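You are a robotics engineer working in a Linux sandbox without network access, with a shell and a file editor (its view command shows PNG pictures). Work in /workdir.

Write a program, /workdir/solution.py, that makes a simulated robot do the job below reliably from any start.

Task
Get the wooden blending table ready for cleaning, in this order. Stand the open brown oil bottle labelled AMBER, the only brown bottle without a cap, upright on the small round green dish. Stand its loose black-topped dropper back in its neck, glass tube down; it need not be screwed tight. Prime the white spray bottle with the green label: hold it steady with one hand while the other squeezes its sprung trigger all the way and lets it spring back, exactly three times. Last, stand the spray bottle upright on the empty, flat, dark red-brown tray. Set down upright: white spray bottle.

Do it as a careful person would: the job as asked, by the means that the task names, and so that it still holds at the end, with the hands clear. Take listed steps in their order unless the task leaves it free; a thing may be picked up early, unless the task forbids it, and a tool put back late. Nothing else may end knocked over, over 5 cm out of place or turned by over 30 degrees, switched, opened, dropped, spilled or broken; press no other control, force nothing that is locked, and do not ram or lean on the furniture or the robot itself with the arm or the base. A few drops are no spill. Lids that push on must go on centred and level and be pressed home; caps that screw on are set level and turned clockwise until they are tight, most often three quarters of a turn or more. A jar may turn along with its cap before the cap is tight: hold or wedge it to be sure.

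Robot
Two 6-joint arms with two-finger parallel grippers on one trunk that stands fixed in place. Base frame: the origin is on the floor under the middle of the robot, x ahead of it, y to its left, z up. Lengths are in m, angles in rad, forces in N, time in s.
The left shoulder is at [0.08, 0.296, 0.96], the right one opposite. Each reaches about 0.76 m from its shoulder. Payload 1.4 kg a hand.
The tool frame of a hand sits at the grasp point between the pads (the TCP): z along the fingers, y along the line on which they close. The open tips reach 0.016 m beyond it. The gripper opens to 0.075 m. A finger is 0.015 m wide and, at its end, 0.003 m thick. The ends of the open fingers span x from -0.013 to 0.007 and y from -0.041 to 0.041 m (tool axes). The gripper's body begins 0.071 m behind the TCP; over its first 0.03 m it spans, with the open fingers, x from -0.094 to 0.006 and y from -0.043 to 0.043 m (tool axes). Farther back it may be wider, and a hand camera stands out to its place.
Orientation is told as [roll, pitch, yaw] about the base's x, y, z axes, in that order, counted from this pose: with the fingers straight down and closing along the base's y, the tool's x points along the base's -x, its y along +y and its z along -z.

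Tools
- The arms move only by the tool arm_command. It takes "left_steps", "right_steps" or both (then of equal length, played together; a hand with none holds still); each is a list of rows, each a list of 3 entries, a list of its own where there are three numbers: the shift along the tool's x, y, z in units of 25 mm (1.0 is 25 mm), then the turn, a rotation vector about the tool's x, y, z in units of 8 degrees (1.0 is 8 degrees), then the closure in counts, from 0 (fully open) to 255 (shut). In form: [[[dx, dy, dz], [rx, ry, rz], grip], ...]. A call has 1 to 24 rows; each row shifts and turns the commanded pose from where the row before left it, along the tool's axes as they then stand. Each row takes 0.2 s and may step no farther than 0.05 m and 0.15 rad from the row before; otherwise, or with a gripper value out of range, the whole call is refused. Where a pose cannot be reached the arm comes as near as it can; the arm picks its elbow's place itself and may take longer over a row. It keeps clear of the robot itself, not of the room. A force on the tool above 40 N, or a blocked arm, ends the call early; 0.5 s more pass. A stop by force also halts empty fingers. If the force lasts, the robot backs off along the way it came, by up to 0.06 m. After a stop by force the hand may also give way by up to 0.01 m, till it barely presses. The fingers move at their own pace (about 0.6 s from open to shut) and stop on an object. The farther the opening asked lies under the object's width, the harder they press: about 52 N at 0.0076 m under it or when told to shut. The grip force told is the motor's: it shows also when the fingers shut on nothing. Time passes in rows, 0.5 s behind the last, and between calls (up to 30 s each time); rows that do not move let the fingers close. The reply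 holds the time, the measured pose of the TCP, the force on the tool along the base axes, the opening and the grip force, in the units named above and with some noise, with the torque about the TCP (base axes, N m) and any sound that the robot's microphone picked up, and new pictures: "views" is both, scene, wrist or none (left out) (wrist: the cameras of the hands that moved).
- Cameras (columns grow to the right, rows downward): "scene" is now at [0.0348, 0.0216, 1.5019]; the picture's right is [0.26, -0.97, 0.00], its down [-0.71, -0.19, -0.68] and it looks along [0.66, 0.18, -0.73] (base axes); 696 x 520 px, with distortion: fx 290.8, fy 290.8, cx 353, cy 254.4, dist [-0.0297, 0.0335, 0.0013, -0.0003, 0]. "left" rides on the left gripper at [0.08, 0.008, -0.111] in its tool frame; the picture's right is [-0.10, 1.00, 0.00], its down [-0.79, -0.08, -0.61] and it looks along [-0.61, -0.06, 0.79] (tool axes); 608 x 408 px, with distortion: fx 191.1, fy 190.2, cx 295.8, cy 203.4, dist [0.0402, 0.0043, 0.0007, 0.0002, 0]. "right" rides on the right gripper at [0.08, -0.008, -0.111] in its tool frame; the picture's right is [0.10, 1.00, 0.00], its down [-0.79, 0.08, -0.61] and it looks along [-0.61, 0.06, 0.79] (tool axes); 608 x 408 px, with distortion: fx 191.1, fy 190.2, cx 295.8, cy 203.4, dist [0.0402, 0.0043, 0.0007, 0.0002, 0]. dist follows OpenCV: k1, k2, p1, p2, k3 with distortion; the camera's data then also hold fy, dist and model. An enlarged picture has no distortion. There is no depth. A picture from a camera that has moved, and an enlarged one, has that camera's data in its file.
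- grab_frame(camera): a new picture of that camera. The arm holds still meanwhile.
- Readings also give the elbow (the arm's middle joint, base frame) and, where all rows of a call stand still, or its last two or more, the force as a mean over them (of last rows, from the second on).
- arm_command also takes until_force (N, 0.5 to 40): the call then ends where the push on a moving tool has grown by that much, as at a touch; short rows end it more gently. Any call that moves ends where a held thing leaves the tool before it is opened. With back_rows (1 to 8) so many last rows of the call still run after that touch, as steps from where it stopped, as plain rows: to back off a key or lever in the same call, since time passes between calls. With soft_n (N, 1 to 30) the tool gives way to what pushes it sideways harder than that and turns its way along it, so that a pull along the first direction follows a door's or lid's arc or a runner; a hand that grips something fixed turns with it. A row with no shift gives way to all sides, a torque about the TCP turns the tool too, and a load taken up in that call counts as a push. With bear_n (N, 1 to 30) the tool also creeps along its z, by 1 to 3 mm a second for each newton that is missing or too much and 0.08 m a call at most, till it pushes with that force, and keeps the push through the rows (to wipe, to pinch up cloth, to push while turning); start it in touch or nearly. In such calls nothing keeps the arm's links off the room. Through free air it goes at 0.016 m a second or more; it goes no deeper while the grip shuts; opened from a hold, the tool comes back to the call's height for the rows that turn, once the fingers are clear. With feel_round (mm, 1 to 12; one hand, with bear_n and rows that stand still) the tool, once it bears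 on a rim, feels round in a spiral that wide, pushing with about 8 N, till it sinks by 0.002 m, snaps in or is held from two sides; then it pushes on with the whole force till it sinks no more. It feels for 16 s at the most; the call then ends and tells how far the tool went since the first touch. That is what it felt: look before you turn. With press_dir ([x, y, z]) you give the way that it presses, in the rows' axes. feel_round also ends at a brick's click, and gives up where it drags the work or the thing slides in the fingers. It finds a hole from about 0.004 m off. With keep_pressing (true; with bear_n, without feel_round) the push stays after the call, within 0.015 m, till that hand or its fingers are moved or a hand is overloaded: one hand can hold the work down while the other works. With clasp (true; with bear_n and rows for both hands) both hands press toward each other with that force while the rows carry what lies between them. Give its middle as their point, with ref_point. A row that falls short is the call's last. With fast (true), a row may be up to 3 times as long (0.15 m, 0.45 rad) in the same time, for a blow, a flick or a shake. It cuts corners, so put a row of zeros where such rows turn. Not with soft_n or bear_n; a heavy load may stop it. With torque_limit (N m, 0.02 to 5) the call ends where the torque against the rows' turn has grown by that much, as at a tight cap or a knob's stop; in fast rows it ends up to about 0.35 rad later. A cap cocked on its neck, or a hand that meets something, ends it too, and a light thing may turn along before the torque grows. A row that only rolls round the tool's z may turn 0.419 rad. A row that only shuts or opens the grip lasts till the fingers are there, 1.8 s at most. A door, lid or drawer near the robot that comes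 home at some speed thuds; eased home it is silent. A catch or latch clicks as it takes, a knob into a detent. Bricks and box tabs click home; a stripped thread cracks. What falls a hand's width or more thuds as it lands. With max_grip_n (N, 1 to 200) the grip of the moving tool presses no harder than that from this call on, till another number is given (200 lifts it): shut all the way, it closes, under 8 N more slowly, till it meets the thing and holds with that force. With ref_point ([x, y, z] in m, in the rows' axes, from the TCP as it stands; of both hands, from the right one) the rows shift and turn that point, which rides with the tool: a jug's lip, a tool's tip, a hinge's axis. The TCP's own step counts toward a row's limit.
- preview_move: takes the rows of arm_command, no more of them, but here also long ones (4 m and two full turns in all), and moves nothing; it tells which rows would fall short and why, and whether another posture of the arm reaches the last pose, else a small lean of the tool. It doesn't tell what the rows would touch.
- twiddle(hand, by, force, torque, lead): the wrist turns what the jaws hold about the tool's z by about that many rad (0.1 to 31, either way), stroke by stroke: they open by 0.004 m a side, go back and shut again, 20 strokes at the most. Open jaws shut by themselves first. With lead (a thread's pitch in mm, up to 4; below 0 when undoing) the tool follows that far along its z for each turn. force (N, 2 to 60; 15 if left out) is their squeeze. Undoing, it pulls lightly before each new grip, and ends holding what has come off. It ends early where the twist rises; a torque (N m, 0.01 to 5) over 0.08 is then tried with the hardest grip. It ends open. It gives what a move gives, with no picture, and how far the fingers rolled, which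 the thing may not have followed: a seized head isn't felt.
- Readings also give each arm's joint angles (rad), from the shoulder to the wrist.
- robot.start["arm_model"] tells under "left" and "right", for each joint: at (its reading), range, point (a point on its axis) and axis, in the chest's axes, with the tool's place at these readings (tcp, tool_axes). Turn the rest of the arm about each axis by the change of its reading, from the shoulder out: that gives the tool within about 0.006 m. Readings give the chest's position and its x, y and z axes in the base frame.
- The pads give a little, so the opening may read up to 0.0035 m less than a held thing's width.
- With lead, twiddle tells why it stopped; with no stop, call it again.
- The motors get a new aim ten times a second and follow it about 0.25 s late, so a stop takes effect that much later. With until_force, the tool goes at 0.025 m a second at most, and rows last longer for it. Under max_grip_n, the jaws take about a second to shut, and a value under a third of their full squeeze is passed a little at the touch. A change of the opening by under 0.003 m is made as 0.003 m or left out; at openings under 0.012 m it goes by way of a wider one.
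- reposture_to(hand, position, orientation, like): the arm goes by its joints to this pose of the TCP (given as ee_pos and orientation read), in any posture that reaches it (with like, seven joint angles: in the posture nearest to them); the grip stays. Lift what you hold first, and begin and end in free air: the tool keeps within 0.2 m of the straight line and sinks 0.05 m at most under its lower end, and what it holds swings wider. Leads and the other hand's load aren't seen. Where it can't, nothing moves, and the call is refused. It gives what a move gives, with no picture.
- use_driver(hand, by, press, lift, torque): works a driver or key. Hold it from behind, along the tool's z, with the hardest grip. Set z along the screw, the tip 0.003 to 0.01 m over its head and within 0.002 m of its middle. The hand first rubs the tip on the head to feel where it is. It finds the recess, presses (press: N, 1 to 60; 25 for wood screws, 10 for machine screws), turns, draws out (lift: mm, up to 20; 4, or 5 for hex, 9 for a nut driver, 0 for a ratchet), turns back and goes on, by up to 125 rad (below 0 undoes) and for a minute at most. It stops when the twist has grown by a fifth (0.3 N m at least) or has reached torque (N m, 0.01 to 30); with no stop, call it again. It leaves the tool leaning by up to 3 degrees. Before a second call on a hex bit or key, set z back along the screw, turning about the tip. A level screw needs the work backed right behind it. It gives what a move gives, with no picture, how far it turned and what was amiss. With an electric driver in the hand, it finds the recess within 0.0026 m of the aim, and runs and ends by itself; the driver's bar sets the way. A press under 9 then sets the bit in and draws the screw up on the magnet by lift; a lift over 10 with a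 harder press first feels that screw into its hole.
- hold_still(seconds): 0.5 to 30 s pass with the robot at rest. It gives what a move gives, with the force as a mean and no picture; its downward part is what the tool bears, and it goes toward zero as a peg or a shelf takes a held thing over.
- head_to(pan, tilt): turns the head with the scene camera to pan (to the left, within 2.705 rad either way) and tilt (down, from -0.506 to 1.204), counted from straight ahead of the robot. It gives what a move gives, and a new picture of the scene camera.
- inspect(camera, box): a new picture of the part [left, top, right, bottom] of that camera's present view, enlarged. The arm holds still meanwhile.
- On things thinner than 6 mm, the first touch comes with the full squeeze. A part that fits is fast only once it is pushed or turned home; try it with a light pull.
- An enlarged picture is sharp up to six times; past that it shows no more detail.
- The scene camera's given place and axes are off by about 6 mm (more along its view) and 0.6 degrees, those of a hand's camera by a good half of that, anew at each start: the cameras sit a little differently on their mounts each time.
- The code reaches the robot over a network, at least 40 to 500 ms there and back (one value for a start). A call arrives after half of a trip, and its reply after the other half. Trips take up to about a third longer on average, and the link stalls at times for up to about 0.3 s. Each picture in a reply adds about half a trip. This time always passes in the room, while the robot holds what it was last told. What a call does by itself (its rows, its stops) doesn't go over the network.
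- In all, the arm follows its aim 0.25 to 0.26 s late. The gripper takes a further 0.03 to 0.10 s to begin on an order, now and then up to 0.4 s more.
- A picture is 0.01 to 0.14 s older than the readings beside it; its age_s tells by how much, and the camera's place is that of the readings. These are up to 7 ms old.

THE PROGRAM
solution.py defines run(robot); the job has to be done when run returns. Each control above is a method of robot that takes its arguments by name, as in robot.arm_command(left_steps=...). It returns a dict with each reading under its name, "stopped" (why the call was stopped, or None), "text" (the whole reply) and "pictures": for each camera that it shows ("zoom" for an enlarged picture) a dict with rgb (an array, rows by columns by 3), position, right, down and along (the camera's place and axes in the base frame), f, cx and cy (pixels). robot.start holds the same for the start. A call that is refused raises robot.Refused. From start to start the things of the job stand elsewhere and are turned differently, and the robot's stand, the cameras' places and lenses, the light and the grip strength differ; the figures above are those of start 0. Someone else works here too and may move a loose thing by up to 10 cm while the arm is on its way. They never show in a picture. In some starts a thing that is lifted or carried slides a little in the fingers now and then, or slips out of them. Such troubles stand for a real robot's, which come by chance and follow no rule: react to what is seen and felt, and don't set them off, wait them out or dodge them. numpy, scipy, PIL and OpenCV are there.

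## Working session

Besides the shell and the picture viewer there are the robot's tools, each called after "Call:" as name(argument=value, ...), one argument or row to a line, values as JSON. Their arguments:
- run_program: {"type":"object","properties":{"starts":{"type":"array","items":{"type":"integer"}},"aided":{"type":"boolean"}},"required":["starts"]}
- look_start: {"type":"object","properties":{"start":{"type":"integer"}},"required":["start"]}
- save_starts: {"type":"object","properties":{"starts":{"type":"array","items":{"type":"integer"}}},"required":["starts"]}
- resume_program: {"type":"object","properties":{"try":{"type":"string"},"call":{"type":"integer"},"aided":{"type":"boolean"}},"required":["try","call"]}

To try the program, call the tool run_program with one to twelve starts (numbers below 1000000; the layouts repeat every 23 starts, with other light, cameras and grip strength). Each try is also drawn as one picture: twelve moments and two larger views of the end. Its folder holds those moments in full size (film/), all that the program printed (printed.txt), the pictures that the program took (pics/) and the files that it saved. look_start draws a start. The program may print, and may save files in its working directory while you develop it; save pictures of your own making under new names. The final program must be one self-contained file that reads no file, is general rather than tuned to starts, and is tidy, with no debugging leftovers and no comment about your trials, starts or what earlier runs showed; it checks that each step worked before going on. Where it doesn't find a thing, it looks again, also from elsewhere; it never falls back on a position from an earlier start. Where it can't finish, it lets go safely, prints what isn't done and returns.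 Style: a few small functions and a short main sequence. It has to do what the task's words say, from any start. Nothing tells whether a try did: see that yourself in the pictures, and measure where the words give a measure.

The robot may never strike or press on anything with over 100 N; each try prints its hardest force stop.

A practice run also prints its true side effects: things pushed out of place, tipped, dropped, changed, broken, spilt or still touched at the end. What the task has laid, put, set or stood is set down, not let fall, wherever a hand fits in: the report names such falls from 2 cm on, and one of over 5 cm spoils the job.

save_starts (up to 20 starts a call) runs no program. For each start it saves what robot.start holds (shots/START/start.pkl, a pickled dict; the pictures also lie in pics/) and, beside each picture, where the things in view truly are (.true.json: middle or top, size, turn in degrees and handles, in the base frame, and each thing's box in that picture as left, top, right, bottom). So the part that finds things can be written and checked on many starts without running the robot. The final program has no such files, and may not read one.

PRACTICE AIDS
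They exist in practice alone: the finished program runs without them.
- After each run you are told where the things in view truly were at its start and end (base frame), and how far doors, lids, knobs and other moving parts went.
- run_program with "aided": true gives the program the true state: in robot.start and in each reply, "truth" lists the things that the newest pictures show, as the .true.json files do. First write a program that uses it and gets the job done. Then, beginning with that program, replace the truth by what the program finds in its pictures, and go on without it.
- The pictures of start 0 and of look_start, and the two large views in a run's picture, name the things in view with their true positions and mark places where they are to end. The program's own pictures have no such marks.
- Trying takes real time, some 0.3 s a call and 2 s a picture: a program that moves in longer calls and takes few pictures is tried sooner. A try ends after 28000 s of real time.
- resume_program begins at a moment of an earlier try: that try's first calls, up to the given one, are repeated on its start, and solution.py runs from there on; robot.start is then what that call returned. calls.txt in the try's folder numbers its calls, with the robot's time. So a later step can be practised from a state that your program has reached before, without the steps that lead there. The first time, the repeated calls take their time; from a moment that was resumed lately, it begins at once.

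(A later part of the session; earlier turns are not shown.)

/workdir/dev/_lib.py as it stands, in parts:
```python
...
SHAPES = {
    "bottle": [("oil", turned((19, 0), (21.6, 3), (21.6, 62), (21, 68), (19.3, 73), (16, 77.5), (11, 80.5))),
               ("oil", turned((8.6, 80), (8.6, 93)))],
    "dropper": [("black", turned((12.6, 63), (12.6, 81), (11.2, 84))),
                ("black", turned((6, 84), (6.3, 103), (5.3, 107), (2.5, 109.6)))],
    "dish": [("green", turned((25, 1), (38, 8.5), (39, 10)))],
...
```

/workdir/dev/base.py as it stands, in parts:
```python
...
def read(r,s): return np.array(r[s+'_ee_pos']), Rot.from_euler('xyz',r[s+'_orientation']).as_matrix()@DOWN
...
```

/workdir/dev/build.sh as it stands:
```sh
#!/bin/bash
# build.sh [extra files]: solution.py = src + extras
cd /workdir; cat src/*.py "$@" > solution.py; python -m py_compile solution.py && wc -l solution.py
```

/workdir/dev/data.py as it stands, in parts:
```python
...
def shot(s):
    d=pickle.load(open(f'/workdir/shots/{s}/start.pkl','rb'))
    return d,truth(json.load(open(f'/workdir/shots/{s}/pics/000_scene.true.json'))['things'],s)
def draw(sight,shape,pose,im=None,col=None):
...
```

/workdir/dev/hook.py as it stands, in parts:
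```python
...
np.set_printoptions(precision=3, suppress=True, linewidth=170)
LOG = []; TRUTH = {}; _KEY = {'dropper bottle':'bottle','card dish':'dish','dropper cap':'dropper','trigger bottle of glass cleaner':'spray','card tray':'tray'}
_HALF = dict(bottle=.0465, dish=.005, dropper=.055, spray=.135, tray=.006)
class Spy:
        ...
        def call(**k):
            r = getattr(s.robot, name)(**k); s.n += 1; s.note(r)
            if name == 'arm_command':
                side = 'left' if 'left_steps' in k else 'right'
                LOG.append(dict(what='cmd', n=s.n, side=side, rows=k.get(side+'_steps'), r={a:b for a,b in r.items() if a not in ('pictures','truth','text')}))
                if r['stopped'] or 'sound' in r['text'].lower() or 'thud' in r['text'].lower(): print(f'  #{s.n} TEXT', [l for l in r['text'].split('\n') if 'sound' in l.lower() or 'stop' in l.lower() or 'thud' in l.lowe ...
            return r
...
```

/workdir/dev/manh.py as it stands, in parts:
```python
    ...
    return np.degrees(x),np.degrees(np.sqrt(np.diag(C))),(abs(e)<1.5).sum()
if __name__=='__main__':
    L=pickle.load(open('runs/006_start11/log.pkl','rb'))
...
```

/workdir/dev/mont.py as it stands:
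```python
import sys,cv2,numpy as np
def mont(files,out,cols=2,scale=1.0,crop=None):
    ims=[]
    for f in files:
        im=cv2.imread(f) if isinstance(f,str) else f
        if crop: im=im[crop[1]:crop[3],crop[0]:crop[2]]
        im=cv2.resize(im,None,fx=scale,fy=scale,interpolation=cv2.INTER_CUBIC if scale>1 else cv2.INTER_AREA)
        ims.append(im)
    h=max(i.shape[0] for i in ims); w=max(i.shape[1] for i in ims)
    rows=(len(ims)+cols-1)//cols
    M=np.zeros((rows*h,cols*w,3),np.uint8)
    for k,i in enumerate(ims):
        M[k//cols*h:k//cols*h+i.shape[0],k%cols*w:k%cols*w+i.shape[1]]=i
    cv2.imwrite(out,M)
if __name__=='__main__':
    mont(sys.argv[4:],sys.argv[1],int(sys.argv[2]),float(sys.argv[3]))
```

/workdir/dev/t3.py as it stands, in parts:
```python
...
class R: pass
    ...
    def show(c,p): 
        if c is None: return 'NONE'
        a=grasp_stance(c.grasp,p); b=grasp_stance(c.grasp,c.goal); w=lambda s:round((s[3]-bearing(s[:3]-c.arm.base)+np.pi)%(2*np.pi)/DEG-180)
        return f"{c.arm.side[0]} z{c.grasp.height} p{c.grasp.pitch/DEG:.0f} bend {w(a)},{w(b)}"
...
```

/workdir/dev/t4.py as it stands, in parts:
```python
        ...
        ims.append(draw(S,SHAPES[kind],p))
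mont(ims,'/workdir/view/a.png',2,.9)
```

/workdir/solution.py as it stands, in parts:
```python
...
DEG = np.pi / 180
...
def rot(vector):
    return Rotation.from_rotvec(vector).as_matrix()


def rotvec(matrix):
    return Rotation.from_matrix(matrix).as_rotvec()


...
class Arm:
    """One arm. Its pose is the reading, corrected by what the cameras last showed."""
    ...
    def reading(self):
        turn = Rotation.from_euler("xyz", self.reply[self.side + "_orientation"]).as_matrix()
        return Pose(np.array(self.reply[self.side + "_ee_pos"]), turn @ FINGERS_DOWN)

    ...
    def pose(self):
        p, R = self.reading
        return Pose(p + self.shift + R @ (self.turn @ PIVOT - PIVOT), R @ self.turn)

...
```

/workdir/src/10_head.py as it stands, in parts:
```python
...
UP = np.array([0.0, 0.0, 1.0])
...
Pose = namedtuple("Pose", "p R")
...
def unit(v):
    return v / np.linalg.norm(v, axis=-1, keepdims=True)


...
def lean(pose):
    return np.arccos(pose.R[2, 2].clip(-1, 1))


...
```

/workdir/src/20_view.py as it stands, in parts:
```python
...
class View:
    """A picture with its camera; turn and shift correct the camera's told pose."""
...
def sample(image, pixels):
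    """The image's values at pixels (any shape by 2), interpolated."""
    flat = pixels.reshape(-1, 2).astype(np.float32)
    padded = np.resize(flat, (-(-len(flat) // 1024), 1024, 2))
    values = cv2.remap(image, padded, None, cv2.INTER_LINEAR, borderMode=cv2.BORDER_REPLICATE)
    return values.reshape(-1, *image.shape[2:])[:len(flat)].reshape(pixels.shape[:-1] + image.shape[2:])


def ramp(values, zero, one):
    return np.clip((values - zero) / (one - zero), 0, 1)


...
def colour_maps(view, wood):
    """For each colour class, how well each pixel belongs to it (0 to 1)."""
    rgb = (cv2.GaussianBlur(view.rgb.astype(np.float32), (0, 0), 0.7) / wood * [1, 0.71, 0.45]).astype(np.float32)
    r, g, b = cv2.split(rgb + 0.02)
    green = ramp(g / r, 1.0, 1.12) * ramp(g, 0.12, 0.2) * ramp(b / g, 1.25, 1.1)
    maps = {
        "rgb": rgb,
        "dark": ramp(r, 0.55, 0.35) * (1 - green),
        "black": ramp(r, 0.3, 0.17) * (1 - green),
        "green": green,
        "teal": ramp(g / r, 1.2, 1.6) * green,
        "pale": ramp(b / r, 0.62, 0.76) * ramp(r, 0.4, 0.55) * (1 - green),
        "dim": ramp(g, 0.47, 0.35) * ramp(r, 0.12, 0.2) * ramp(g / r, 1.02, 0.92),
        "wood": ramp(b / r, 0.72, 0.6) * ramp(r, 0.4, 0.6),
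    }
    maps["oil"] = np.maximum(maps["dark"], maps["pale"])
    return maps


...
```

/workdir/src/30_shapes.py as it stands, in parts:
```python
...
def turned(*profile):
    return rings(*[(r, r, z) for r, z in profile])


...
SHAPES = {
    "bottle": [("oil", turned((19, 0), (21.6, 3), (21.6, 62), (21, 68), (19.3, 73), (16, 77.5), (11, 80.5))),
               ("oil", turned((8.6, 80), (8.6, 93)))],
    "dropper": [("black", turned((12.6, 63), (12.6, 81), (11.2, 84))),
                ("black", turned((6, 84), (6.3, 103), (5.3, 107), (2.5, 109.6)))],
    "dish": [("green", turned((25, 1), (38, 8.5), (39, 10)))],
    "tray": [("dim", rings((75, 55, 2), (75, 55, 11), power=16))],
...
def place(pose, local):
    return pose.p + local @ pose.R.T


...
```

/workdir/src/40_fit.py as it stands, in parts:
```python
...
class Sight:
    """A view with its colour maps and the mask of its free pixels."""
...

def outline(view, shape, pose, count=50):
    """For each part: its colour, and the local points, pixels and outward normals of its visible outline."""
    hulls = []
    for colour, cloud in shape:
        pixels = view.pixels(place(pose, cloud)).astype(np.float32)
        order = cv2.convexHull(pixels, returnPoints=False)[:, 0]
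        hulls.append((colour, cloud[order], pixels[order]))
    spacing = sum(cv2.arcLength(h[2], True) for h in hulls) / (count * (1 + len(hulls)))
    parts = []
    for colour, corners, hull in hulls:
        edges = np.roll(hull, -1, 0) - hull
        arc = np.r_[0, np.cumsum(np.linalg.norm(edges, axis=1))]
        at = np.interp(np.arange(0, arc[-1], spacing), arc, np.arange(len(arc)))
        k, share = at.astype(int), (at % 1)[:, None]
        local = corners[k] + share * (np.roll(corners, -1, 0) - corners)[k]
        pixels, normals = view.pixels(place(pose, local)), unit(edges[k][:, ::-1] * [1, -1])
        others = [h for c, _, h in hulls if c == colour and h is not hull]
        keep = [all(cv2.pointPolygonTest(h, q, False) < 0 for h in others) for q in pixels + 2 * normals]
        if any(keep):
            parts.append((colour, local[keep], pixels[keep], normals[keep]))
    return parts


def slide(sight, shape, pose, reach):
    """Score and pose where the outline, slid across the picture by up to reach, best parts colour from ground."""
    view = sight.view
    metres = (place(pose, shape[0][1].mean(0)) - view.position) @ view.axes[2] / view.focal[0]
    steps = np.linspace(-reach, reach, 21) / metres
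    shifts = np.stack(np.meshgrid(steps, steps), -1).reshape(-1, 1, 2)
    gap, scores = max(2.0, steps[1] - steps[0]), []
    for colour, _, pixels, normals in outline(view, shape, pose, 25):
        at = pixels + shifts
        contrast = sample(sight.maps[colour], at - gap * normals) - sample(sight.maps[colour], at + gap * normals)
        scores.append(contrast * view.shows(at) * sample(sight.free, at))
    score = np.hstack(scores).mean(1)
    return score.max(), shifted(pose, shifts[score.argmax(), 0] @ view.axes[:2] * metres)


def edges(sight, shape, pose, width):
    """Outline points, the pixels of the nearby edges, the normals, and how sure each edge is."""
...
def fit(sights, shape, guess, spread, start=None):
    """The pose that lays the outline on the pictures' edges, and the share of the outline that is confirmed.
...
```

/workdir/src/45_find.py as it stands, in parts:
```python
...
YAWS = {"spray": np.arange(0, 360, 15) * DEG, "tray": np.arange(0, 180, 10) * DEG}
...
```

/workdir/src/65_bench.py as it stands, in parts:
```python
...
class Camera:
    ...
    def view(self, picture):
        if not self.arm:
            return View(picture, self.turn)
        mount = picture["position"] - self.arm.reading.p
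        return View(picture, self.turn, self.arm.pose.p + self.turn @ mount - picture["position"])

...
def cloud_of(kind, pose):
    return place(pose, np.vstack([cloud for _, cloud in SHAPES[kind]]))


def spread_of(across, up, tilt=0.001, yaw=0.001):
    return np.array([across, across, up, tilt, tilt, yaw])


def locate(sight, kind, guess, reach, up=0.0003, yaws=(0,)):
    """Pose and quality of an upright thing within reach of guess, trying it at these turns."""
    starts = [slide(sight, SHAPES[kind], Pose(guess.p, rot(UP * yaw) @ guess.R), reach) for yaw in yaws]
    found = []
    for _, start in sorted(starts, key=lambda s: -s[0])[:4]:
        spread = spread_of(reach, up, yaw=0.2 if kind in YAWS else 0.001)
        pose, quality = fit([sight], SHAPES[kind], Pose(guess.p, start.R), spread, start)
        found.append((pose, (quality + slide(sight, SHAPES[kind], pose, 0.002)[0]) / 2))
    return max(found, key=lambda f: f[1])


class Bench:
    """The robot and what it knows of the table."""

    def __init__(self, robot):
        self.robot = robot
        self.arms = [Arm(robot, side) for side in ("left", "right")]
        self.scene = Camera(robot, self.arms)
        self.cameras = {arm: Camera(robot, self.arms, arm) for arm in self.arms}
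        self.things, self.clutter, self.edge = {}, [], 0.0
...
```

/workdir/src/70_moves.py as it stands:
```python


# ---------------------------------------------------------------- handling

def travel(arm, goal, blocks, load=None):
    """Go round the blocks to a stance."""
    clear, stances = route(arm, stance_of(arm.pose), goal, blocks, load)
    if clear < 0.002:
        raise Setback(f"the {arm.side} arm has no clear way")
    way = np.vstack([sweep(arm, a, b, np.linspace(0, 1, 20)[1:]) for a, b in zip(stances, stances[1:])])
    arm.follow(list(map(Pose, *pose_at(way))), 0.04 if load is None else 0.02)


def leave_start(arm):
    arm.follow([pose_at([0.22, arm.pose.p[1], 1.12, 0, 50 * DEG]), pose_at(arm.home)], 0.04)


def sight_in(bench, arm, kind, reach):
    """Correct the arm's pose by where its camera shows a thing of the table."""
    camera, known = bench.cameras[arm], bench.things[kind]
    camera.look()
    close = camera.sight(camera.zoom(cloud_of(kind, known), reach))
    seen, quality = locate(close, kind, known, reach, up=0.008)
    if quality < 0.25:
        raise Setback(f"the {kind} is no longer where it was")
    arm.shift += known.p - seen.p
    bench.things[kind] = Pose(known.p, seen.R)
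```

```bash
cd /workdir && head -20 runs/008_start11/printed.txt; cat > dev/show.py <<'EOF'
"""show.py run call [call...] : overlays of logged fits"""
from data import *
def load(run): return pickle.load(open(glob.glob(f'/workdir/runs/{int(run):03d}_*/log.pkl')[0] if str(run).isdigit() else f'/workdir/runs/{run}/log.pkl','rb'))
def sight(a): return Sight(View(*a[0]),a[1],a[2])
def pic(e):
    out=[]
    for a in e['sights']:
        S=sight(a); im=np.ascontiguousarray(S.view.rgb[...,::-1]).copy()
        cs,_=cv2.findContours(1-S.free,cv2.RETR_LIST,cv2.CHAIN_APPROX_SIMPLE); cv2.drawContours(im,cs,-1,(255,128,0),1)
        if 'pose' in e and e['kind'] in SHAPES: im=draw(S,SHAPES[e['kind']],Pose(*e['pose']),im)
        cv2.putText(im,f"{e['n']} {e.get('kind',e.get('name'))} {e.get('q',0):.2f}",(5,20),0,.6,(255,255,255),2); out.append(im)
    return out
if __name__=='__main__':
    L=load(sys.argv[1]); ns=[int(v) for v in sys.argv[2:]]
    ims=[i for e in L if e['n'] in ns and 'sights' in e for i in pic(e)]
    mont(ims,'/workdir/view/a.png',2 if len(ims)<5 else 3,.85 if len(ims)<5 else .68)
EOF
python dev/show.py 8 15 20 24 28 31 33 37 39 46
```

```text
#4 t9   locate bottle q0.83 -guess [-4.2 -1.7  0.1] -true [-4.2 -0.7 -0.4] lean 0.0/0
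#5 t9   locate dropper q0.80 -guess [ 1.7 -1.3  0. ] -true [-4.3 -1.3  0. ] lean 0.0/0
#6 t9   locate dish q0.84 -guess [-1.2  0.9  0. ] -true [-4.2 -1.1  0. ] lean 0.0/0
#7 t9   locate tray q0.73 -guess [-17.3  -5.6   0.1] -true [-6.3  1.4  0.1] lean 0.0/0 yaw 3/-177
#8 t9   locate spray q0.66 -guess [ -3.4 -11.4  -0. ] -true [-5.4  1.5 -0. ] lean 0.0/0 yaw -77/-77
#8 t9 edge 0.3800000000000001 21 ['bottle', 'dropper', 'dish', 'tray', 'spray']
#8 t9 left Grasp(height=0.056, short=0, pitch=0.6108652381980153, heading=np.float64(0.0), opening=0.075, width=0.043, force=20, back=0.075, up=0.05, cost=0.0)
#12 t16   locate bottle q0.40 -guess [ 3.3 -3.1  5.5] -true [-0.9 -3.9  5.1] lean 0.0/0
#12 t16 turn [ 0.943 -2.123  0.989] shift [-3.315  3.145 -5.548]
#20 t23   locate bottle q0.28 -guess [ 0.   2.7 -0.4] -true [-4.2  2.  -0.9] lean 0.0/0
#20 t23 turn [ 0.689 -2.132  0.934] shift [-3.328  0.449 -5.136]
#21 t24 off [ 0.451 -0.616  0.603] [ 0.207  0.214 -0.087]
#22 t28 width 0.0439 16.0 moved [-0.148  0.818 -0.784]
#24 t28   fit bottle q0.55 -guess [-3.1 -3.1  1.3] -true [-7.7 -0.1  0.9] lean 2.8/0
#28 t31   fit bottle q0.53 -guess [ 1.2  2.2 -0.1] -true [-8.   0.9  0.6] lean 2.7/0
#31 t36   locate dish q0.65 -guess [ 17.8   0.9 -10.2] -true [ 13.6  -0.2 -10.1] lean 0.0/0
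#33 t36   fit bottle q0.42 -guess [ 4.3 -0.3 -1.9] -true [-20.8   2.3   7.9] lean 3.3/2
#35 t38 hover off [ 0.614 -0.105  0.909]
#37 t38   locate dish q0.45 -guess [ 0.7 -1.3  0.1] -true [-3.5 -2.4  0.1] lean 0.0/0
#39 t38   fit bottle q0.32 -guess [-2.  -0.4  2.9] -true [-24.4   1.5  10.8] lean 0.8/2
```

View /workdir/view/a.png

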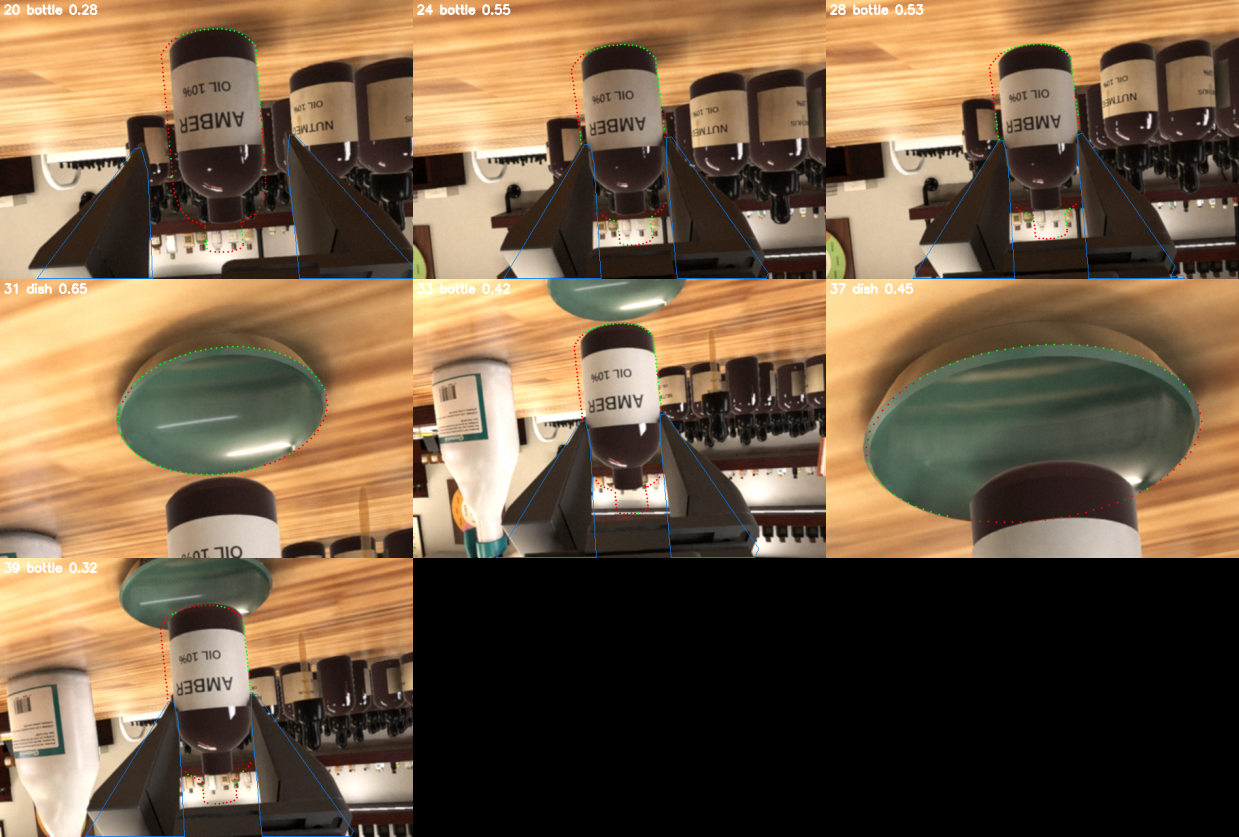

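```bash
cd /workdir
python - <<'EOF'
import pickle
d=pickle.load(open('/workdir/shots/11/start.pkl','rb'))
import pprint; pprint.pprint(d['arm_model']['left'],width=200)
print([k for k in d])
EOF
cat > dev/joints.py <<'EOF'
from show import *
def fk(M,q):
    p=np.array(M['tcp'],float); R=np.array(M['tool_axes'],float).T
    for j,qq in list(zip(M['joints'],q))[::-1]:
        if np.linalg.norm(j['axis'])<.5: continue
        r=rot(np.array(j['axis'])*(qq-j['at'])); p=j['point']+r@(p-j['point']); R=r@R
    return Pose(p+[0,0,.96],R)
def ik(M,pose,q0):
    f=lambda q:np.r_[fk(M,q).p-pose.p,.2*rotvec(fk(M,q).R@pose.R.T),1e-4*(q-q0),q[2]]
    return least_squares(f,q0).x
def trace(run,s,side):
    L=load(run); d,_=shot(s); M=d['arm_model'][side]
    class R: start=d
    a=Arm(R,side); cmd=a.reading; last=np.array(d[side+'_joint angles']); out=[]
    for e in L:
        if e['what']!='cmd' or e['side']!=side: continue
        for sh,tu,g in e['rows']: cmd=Pose(cmd.p+cmd.R@np.array(sh)*.025,cmd.R@rot(np.array(tu)*8*DEG))
        a.reply=e['r']; q=np.array(e['r'][side+'_joint angles']); q=ik(M,a.reading,q); qc=ik(M,cmd,q); k=[0,1,3,4,5,6]
        out.append((e['n'],len(e['rows']),(q-last)[k],(qc-q)[k],cmd.p-a.reading.p,np.array(e['r'][side+'_force']))); last=q
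    return out
if __name__=='__main__':
    for n,r,dq,e,dp,F in trace(int(sys.argv[1]),int(sys.argv[2]),sys.argv[3]):
        f=lambda v:' '.join(f'{x*1000:5.0f}' for x in v)
        print(f'{n:3d} {r:2d} dq {f(dq)} | e {f(e)} | {f(dp)} | {F}')
EOF
python dev/joints.py 8 11 left
```

```text
{'at': [0.00471, 0.13474, 0.0, 2.05809, 0.95958, 1.56731, -0.00524],
 'axis': [[0.0, 0.0, -1.0], [0.0048, 1.0, 0.0], [0.0, 0.0, 0.0], [0.0048, 1.0, 0.0], [0.0048, 1.0, 0.0], [0.9999, -0.0048, -0.0109], [0.0109, 0.0034, 0.9999]],
 'point': [[0.06, 0.3, -0.0409], [0.08, 0.2999, 0.0], [0.08, 0.2999, 0.0], [0.1155, 0.2997, 0.2616], [0.3495, 0.2986, 0.1676], [0.3882, 0.2984, 0.0932], [0.3483, 0.2985, 0.0583]],
 'range': [[-2.58309, 3.01942], [-1.53589, 2.05949], [0.0, 0.0], [0.03491, 3.05433], [-1.53589, 1.53589], [0.03491, 3.10669], [-2.05949, 2.05949]],
 'slides': [False, False, False, False, False, False, False],
 'tcp': [0.3029, 0.2985, -0.0722],
 'tool_axes': [[-0.9999, 0.01, 0.0109], [0.0099, 0.9999, -0.0035], [-0.0109, -0.0034, -0.9999]]}
['stopped', 'text', 'time_s', 'left_ee_pos', 'left_orientation', 'left_force', 'left_torque', 'left_width', 'left_gripper_force', 'left_joint angles', 'left_elbow', 'right_ee_pos', 'right_orientation', 'right_force', 'right_torque', 'right_width', 'right_gripper_force', 'right_joint angles', 'right_elbow', 'chest position', 'chest axes', 'head pan, tilt', 'pictures', 'arm_model']Traceback (most recent call last):
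  File "/workdir/dev/joints.py", line 22, in <module>
    for n,r,dq,e,dp,F in trace(int(sys.argv[1]),int(sys.argv[2]),sys.argv[3]):
                         ~~~~~^^^^^^^^^^^^^^^^^^^^^^^^^^^^^^^^^^^^^^^^^^^^^^^
  File "/workdir/dev/joints.py", line 18, in trace
    a.reply=e['r']; q=np.array(e['r'][side+'_joint angles']); q=ik(M,a.reading,q); qc=ik(M,cmd,q); k=[0,1,3,4,5,6]
                                                                ~~^^^^^^^^^^^^^^^
  File "/workdir/dev/joints.py", line 10, in ik
    return least_squares(f,q0).x
           ~~~~~~~~~~~~~^^^^^^
    return func(*args, **kwargs)
    vector_fun = VectorFunction(
        fun_wrapped,
    ...<6 lines>...
        workers=workers
    )
    self._update_fun()
    ~~~~~~~~~~~~~~~~^^
    self.f = self.fun_wrapped(xp_copy(self.x))
             ~~~~~~~~~~~~~~~~^^^^^^^^^^^^^^^^^
    return np.atleast_1d(self.fun(x))
                         ~~~~~~~~^^^
    return self.f(x, *self.args, **self.kwargs)
           ~~~~~~^^^^^^^^^^^^^^^^^^^^^^^^^^^^^^
  File "/workdir/dev/joints.py", line 9, in <lambda>
    f=lambda q:np.r_[fk(M,q).p-pose.p,.2*rotvec(fk(M,q).R@pose.R.T),1e-4*(q-q0),q[2]]
                     ~~^^^^^
  File "/workdir/dev/joints.py", line 4, in fk
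    for j,qq in list(zip(M['joints'],q))[::-1]:
                         ~^^^^^^^^^^
KeyError: 'joints'
```

```bash
cd /workdir && python - <<'EOF'
p='dev/joints.py'; s=open(p).read()
s=s.replace("""    for j,qq in list(zip(M['joints'],q))[::-1]:
        if np.linalg.norm(j['axis'])<.5: continue
        r=rot(np.array(j['axis'])*(qq-j['at'])); p=j['point']+r@(p-j['point']); R=r@R""","""    for ax,at,pt,qq in list(zip(M['axis'],M['at'],M['point'],q))[::-1]:
        r=rot(np.array(ax)*(qq-at)); p=pt+r@(p-pt); R=r@R""")
open(p,'w').write(s)
EOF
python dev/joints.py 8 11 left
```

```text
  1 16 dq  -529  -796  -322   247     2    -1 | e     1    -0    -2   -10     2     6 |     2     1     2 | [ 1.3 -1.9  0.5]
  9  1 dq    -4    -1     1    -2    -1     1 | e     5     1    -4    -8     3     5 |     2     0     2 | [ 0.4 -1.3 -0.7]
 10 17 dq   824   967  -231  -810   250   180 | e     2     4    -4   -14    -2    -1 |     3    -2     2 | [-1.5  2.  -1.7]
 13  2 dq     3    24   -48    40     1    18 | e     4     9   -12    13     5     9 |     0    -2    -1 | [-5.7  2.5 -3.6]
 14  9 dq   -38   320  -288    -6   -20    -5 | e    -2     3     4    -9    -5    -5 |     1     1    -2 | [-10.8   2.4  -2.3]
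 15  1 dq    -7    -5    27   -35   -12   -10 | e    -1    -1    -1     2    -1    -9 |     0     1     1 | [ 4.5 -1.6  1.6]
 16  1 dq     1    -0    -0     5     3    -1 | e    -1    -3    -7     7    -1   -12 |     0     1     4 | [ 2.9 -1.3 -0.3]
 17  1 dq     1    -0    -0     3     1    -9 | e    -2    -6   -12    10    -1    -6 |     0     1     7 | [ 3.8 -1.2  0.1]
 18  1 dq    -2     0   -13    11    -3     2 | e    -1    -9    -4     2     1    -1 |     0     1     7 | [ 5.3 -1.8  0.1]
 21  1 dq    -2    -0    -0    -1    -4    -2 | e    -2   -15    11   -11    -0     1 |    -0     1     6 | [ 7.5 -1.8  1.9]
 22  1 dq    -3    -5    15   -11    -1     2 | e     0   -10    -4    -0     1    -1 |     0    -0     8 | [ 9.4 -3.7  1.9]
 25  3 dq    -1     3   -98   108    -3    -1 | e     2    -9    -8   -10     4     0 |     2    -1    10 | [ 4.6 -3.   0.5]
 26  1 dq     1    -1     0    -9     5     2 | e     2    -8    -9   -12     3    -0 |     3    -1    10 | [-0.8  0.2 -1. ]
 29 15 dq   -81  -793   977  -221  -209  -154 | e    -1   -12     2    -8    -1    -1 |     0     0     5 | [ 4.3 -1.8  1.6]
 34  3 dq     1    76    -2   -19    20   -18 | e     1     3   -13   -14    -0    -6 |     6    -1     7 | [-1.   0.1  1. ]
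 35  1 dq    -0    11   -12   -12    -3    -6 | e     3     6   -18    -6     3    -4 |     5    -1     6 | [-1.5 -0.1 -1.9]
 40  1 dq     1    13   -11    -2     1     1 | e    -1    12   -15    -3    -4    -1 |     4    -1     2 | [-3.7  0.5 -0.9]
 41  1 dq    -3    10   -10     2    -6     1 | e    -1     9    -3    -2    -5     2 |     1    -1    -2 | [-2.5 -0.9 -0.3]
 42  1 dq     0    -1     2    -2    -1    -0 | e    -2     6     7     1    -6     5 |    -2    -0    -5 | [-0.9  0.1  1.2]
 43  1 dq    -2    -0     6   -12    -3     7 | e    -1     4    12    15    -3     1 |    -5     1    -9 | [ 2.7 -0.8  4.3]
 44  1 dq     2    -1     1     0     2     1 | e    -1     3    15    29    -3    -3 |    -9     1   -12 | [ 3.6 -0.8  4. ]
 47  1 dq    -0     2     4   -14    -0    -0 | e    -0     4    20    31    -3    -3 |   -10     2   -15 | [ 2.8 -0.3  4.6]
 48  1 dq     1    -3     6    -8    -0     1 | e    -2    10    24    27    -3    -4 |   -10     2   -18 | [ 3.  -0.3  2.8]
 49  1 dq    -3    -0    10   -23    -2    -0 | e     1    13    23    37    -0    -4 |   -12     2   -20 | [ 2.6 -1.1  6. ]
 50  1 dq     2    -0     9   -18     3    -0 | e    -1    16    24    43    -3    -4 |   -13     2   -23 | [ 2.2 -0.4  5.2]
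 51  1 dq    -0     7    22    18    -0    -0 | e    -1     8     2    26    -3    -4 |    -5     1    -8 | [-0.2 -0.4  1.9]
 52 10 dq   -15  -305    55   287   -28     1 | e    -2   -11     4     5    -3     3 |    -2     0     1 | [ 1.8 -0.9  1.5]
 53 10 dq  -639  -266  -398   696    46    55 | e     1    -3    -8     6    -3    -4 |    -1    -1     2 | [ 1.3 -1.4 -2. ]
```

```bash
cd /workdir && python - <<'EOF'
import json
print([ (s,[t['yaw'] for t in json.load(open(f'/workdir/shots/{s}/pics/000_scene.true.json'))['things'] if t['name']=='dropper bottle'][:1]) for s in range(23)])
p='src/40_fit.py'; s=open(p).read()
i=s.index("def outline("); j=s.index("def slide(")
s=s[:i]+'''def outline(view, shape, pose, count=50):
    """For each part: its colour, and the local points, pixels and outward normals of its visible outline."""
    hulls, toward = [], ((view.position - pose.p) @ pose.R) * [1, 1, 0]
    for colour, cloud in shape:
        pixels = view.pixels(place(pose, cloud)).astype(np.float32)
        order = cv2.convexHull(pixels, returnPoints=False)[:, 0]
        hulls.append((colour, cloud[order], pixels[order], cloud.mean(0)))
    spacing = sum(cv2.arcLength(h[2], True) for h in hulls) / (count * (1 + len(hulls)))
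    parts = []
    for colour, corners, hull, _ in hulls:
        sides = np.roll(hull, -1, 0) - hull
        lengths = np.r_[0, np.cumsum(np.linalg.norm(sides, axis=1))]
        at = np.interp(np.arange(0, lengths[-1], spacing), lengths, np.arange(len(lengths)))
        k, share = at.astype(int), (at % 1)[:, None]
        local = corners[k] + share * (np.roll(corners, -1, 0) - corners)[k]
        pixels, normals = view.pixels(place(pose, local)), unit(sides[k][:, ::-1] * [1, -1])
        keep = np.ones(len(k), bool)
        for other_colour, _, other, middle in hulls:
            if other is not hull:
                beside = np.array([cv2.pointPolygonTest(other, q, False) < 0 for q in pixels + 2 * normals])
                keep &= beside | (((local - middle) @ toward > 0) & (other_colour != colour))
        if keep.any():
            parts.append((colour, local[keep], pixels[keep], normals[keep]))
    return parts


'''+s[j:]
open(p,'w').write(s)
p='src/30_shapes.py'; s=open(p).read()
i=s.index('    "bottle": [('); j=s.index('    "dropper": [(')
s=s[:i]+'''    "bottle": [("pale", turned((21.8, 12), (21.8, 54))),
               ("dark", turned((19, 0), (21.6, 3), (21.6, 12))),
               ("dark", turned((21.6, 54), (21.6, 62), (21, 68), (19.3, 73), (16, 77.5), (11, 80.5))),
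               ("dark", turned((8.6, 80), (8.6, 93)))],
'''+s[j:]
s=s.replace('turned((25, 1), (38, 8.5), (39, 10))','turned((39, 8.5), (39, 10))')
open(p,'w').write(s)
p='src/65_bench.py'; s=open(p).read()
i=s.index('def locate('); j=s.index('class Bench')
s=s[:i]+'''def locate(sight, kind, guess, reach, up=0.0003, yaws=(0,)):
    """Pose and quality of an upright thing near guess: within reach on the level, about up in height, at these turns."""
    shape, ray = SHAPES[kind], unit(cloud_of(kind, guess).mean(0) - sight.view.position)
    depths = np.linspace(-reach, reach, 7) if up > 0.001 else [0]
    starts = [slide(sight, shape, Pose(guess.p + d * ray, rot(UP * yaw) @ guess.R), reach) for yaw in yaws for d in depths]
    found = []
    for _, start in sorted(starts, key=lambda s: -s[0])[:4]:
        spread = spread_of(reach, up, yaw=0.2 if kind in YAWS else 0.001)
        pose, quality = fit([sight], shape, Pose(guess.p, start.R), spread, start)
        found.append((pose, (quality + slide(sight, shape, pose, 0.002)[0]) / 2))
    return max(found, key=lambda f: f[1])


'''+s[j:]
open(p,'w').write(s)
p='src/20_view.py'; s=open(p).read()
s=s.replace('"pale": ramp(b / r, 0.62, 0.76) * ramp(r, 0.4, 0.55) * (1 - green),','"pale": ramp(b / r, 0.6, 0.72) * ramp(r, 0.3, 0.45) * (1 - green),')
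open(p,'w').write(s)
EOF
sed -i 's/up=0.008)/up=0.015)/' src/70_moves.py
cat > dev/redo.py <<'EOF'
"""redo.py run call... : run locate again on logged sights"""
from show import *
import time
L=load(sys.argv[1]); ns=[int(v) for v in sys.argv[2:]]; ims=[]
for e in L:
    if e['n'] in ns and 'kind' in e:
        S=sight(e['sights'][0]); g=Pose(*e['guess']); t=time.time(); k=dict(e.get('k',dict(up=1)))
        if k.get('up',0)>.001: k['up']=.015
        p,q=locate(S,e['kind'],g,max(e.get('reach',0),.03),**k)
        print(e['n'],e['kind'],round(q,2),((p.p-g.p)*1000).round(1),p.p,round(time.time()-t,2),e['sights'][0][1])
        ims.append(draw(S,SHAPES[e['kind']],p))
mont(ims,'/workdir/view/a.png',2 if len(ims)<5 else 3,.85 if len(ims)<5 else .68)
EOF
python dev/redo.py 8 4 12 20 24 31 33 37 39 56
```

```text
[(0, [-72.0]), (1, [92.0]), (2, [99.0]), (3, [-165.0]), (4, [-175.0]), (5, [-20.0]), (6, [52.0]), (7, [40.0]), (8, [-124.0]), (9, [-136.0]), (10, [-33.0]), (11, [-80.0]), (12, [87.0]), (13, [-26.0]), (14, [9.0]), (15, [3.0]), (16, [15.0]), (17, [-169.0]), (18, [51.0]), (19, [-122.0]), (20, [103.0]), (21, [135.0]), (22, [124.0])]
4 bottle 0.7 [-3.4 -1.6  0. ] [0.641 0.178 0.93 ] 0.03 [218. 159.  99.]
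12 bottle 0.57 [17.7 -3.  -2.3] [0.657 0.175 0.928] 0.12 [220. 161. 106.]
20 bottle 0.44 [16.5  4.2 -8.4] [0.656 0.182 0.922] 0.13 [217.  159.5 104. ]
24 bottle 0.49 [15.3 -1.1 -7.8] [0.655 0.178 0.922] 0.13 [220. 161. 106.]
31 dish 0.67 [ 19.9   0.2 -11.1] [0.471 0.233 0.919] 0.07 [219. 161. 106.]
33 bottle 0.5 [20.4 -2.6 -8.9] [0.456 0.227 0.964] 0.13 [218.  161.  106.5]
37 dish 0.47 [ 2.5 -1.8 -0.5] [0.453 0.231 0.93 ] 0.07 [217. 161. 107.]
39 bottle 0.42 [21.1 -2.7 -6.3] [0.472 0.231 0.943] 0.13 [215.5 161.  108. ]
56 bottle 0.36 [ -8.2 -10.9   0. ] [0.68  0.557 0.93 ] 0.03 [219. 161.  99.]
```

View /workdir/view/a.png

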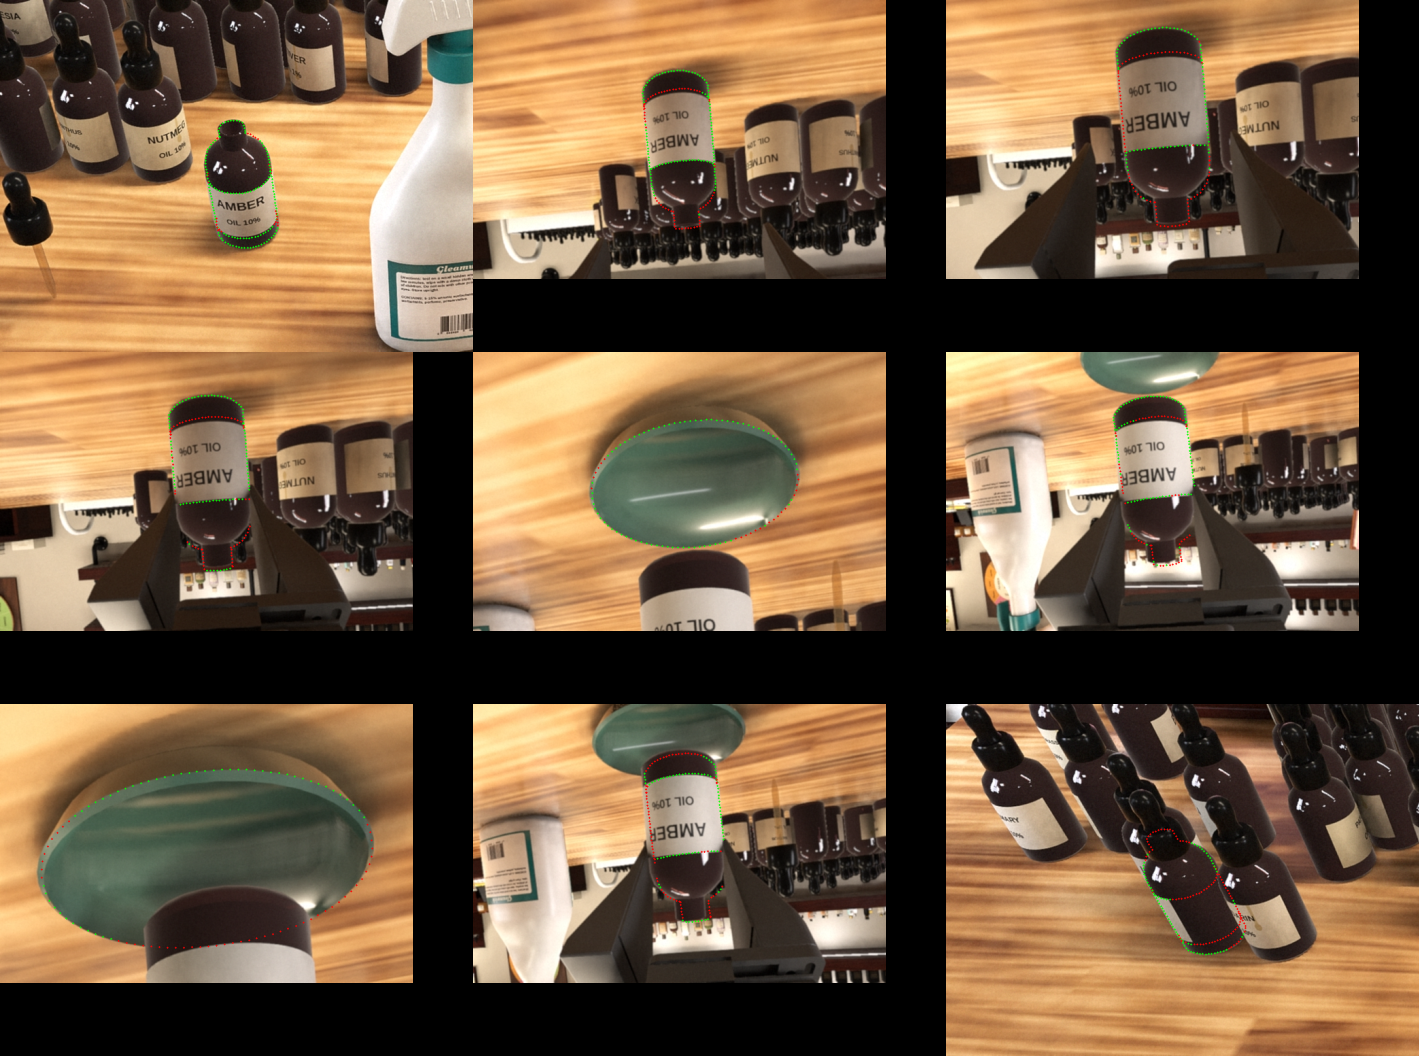

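```bash
cd /workdir && cat > dev/prof.py <<'EOF'
from show import *
def rectify(S,foot,w=.035,z0=-.01,z1=.105,k=7,toward=0,gamma=.6):
    t=unit((S.view.position-foot)*[1,1,0]); a=np.cross(UP,t)
    u,z=np.meshgrid(np.arange(-w,w,.001/k),np.arange(z1,z0,-.001/k))
    im=sample(S.view.rgb,S.view.pixels(foot+toward*t+u[...,None]*a+z[...,None]*UP))[...,::-1]
    im=(255*(im/255)**gamma).astype(np.uint8).copy()
    for zz in range(0,int(z1*1000),10): y=int((z1*1000-zz)*k); cv2.line(im,(0,y),(25,y),(0,0,255)); cv2.putText(im,str(zz),(0,y-2),0,.4,(0,0,255))
    return im,lambda r,zz:(int((w*1000+r)*k),int((z1*1000-zz)*k))
if __name__=='__main__':
  L=load(8); ims=[]
  for e in L:
    if e['n'] in (4,12,20,33) and 'kind' in e:
        S=sight(e['sights'][0]); g=Pose(*e['guess'])
        sh=[SHAPES['bottle'][0],SHAPES['bottle'][1],SHAPES['bottle'][3]]
        p,q=locate(S,'bottle',g,.03,up=.015 if e['n']>4 else .0003)
        im,f=rectify(S,p.p)
        S2=S; 
        for c,loc,px,n in outline(S.view,SHAPES['bottle'],p):
            P=place(p,loc); t=unit((S.view.position-p.p)*[1,1,0]); a=np.cross(UP,t); d=P-S.view.position
            Q=S.view.position+d*(((p.p-S.view.position)@t)/(d@t))[:,None]-p.p
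            for x in Q: cv2.circle(im,f(x@a*1000,x[2]*1000),1,(0,255,0),-1)
        ims.append(im[:,40:-20]); print(S.view.position-p.p)
  mont(ims,'/workdir/view/a.png',4,.9)
EOF
python dev/prof.py
```

```text
[-0.602 -0.174  0.574]
[-0.225  0.012  0.108]
[-0.152  0.005  0.062]
[-0.152  0.035  0.057]
```

View /workdir/view/a.png

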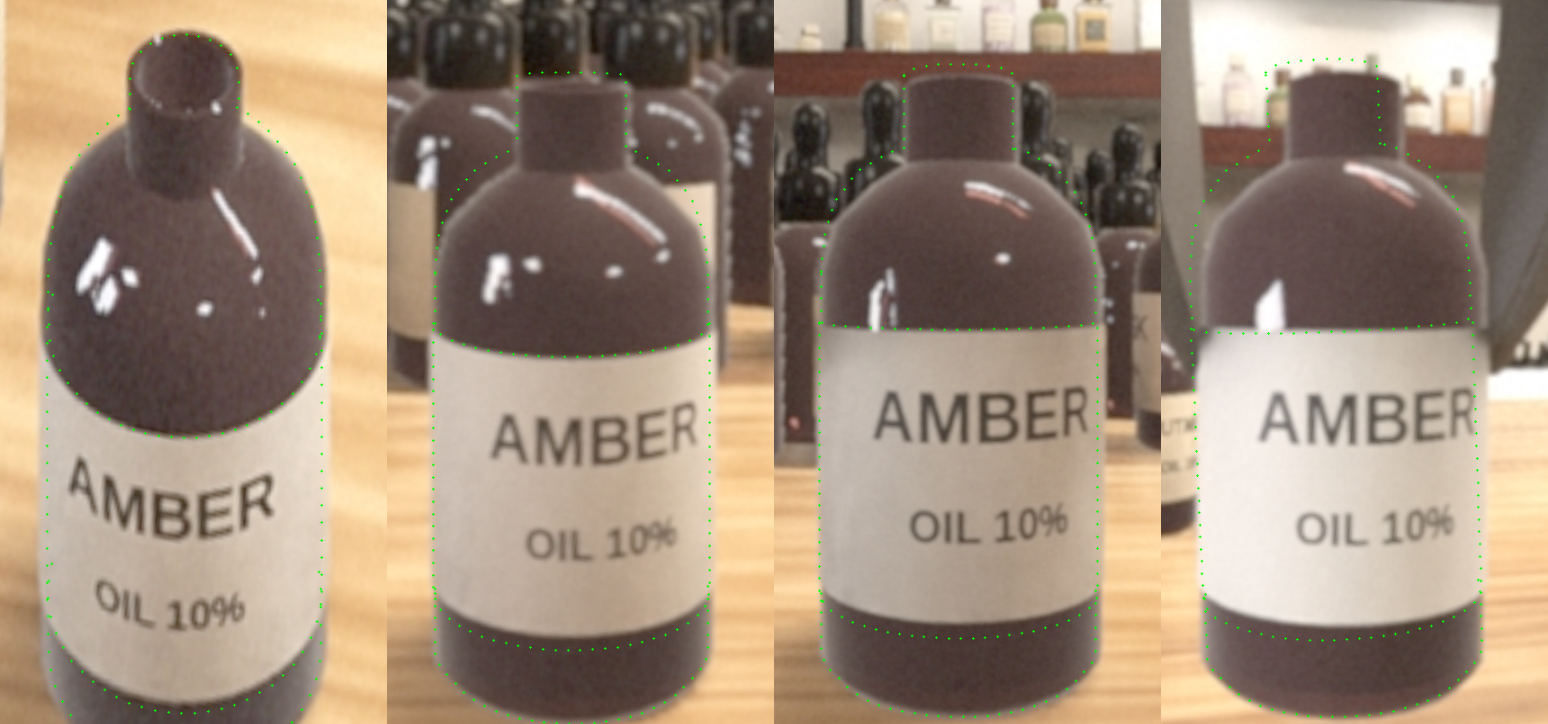

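```bash
cd /workdir && cat > dev/calib.py <<'EOF'
from show import *
def calib(make,p0,views,prior=3.,tilt=.01):
    """views: list of (sight,pose). params in mm"""
    p=np.array(p0,float); poses=[v[1] for v in views]
    for width in (6,4,3,2,2,2):
        sh=make(p); E=[]
        for (S,_),g in zip(views,poses):
            local,hit,n,sure=edges(S,sh,g,width)
            allp=np.vstack([c for _,c in sh]); 
            # displacement of each outline point per parameter: nearest vertices
            D=[]
            idx=np.argsort(np.linalg.norm(local[:,None]-allp,axis=2),1)[:,:1][:,0]
            for i in range(len(p)):
                q=p.copy(); q[i]+=1; D.append((np.vstack([c for _,c in make(q)])-allp)[idx])
            E.append((local,hit,n,sure,np.array(D)))
        def res(x):
            out=[(p+x[:len(p)]-p0)/prior]
            for k,((S,_),g,(local,hit,n,sure,D)) in enumerate(zip(views,poses,E)):
                y=x[len(p)+6*k:][:6]; P=Pose(g.p+y[:3]/1000,rot(y[3:]/100)@g.R)
                out+= [sure*((S.view.pixels(place(P,local+np.tensordot(x[:len(p)],D,1)))-hit)*n).sum(1)/2, y[:3]/20, (y[3:]/100+rotvec(g.R@views[k][1].R.T))/tilt]
            return np.hstack(out)
        x=least_squares(res,np.zeros(len(p)+6*len(views)),loss='soft_l1',f_scale=.5).x
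        poses=[Pose(g.p+x[len(p)+6*k:][:3]/1000,rot(x[len(p)+6*k+3:][:3]/100)@g.R) for k,g in enumerate(poses)]; p=p+x[:len(p)]
    return p,poses
def bottle(p):
    R,Rl,zl,zh,r1,r2,r3,r4,rn,rf=p
    return [("pale", turned((Rl, zl), (Rl, zh))),("dark", turned((rf, 0), (R, 2.5), (R, zl))),
      ("dark", turned((R, zh), (R, 62), (r1, 67), (r2, 72), (r3, 76), (r4, 79))),("dark", turned((rn, 79), (rn, 93)))]
if __name__=='__main__':
    from prof import rectify
    L=load(8); V=[]; p0=[22.2,22.5,14,54.5,21.3,18.8,15,10.5,8.8,20]; SHAPES['bottle']=bottle(p0)
    for e in L:
        if e['n'] in (4,12,20,24,28,33) and 'kind' in e:
            S=sight(e['sights'][0]); V.append((S,locate(S,'bottle',Pose(*e['guess']),.03,up=.015 if e['n']>4 else .0003)[0]))
    p,poses=calib(bottle,p0,V,tilt=.03); print(p)
    for P,v in zip(poses,V): print(P.p,(P.p-v[1].p)*1000,lean(P)/DEG)
    mont([draw(v[0],bottle(p),P)[20:400,200:480] for P,v in zip(poses,V)],'/workdir/view/a.png',3,1.5)
EOF
python dev/calib.py
```

```text
[22.098 22.918 14.129 54.38  21.453 18.457 12.768 10.312  8.86  20.253]
[0.635 0.177 0.936] [-5.288 -1.548  5.577] 0.7464927454619994
[0.662 0.175 0.926] [ 0.649 -0.339  0.033] 0.49853685052514446
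[0.66  0.182 0.921] [ 0.182 -0.409  0.287] 0.6781235393836854
[0.659 0.177 0.923] [-0.052 -0.216  1.443] 3.5104735661073727
[0.658 0.179 0.945] [ 0.396  1.155 -0.126] 0.28951771636342416
[0.459 0.228 0.964] [ 0.061  1.166 -0.322] 1.121024242383196
```

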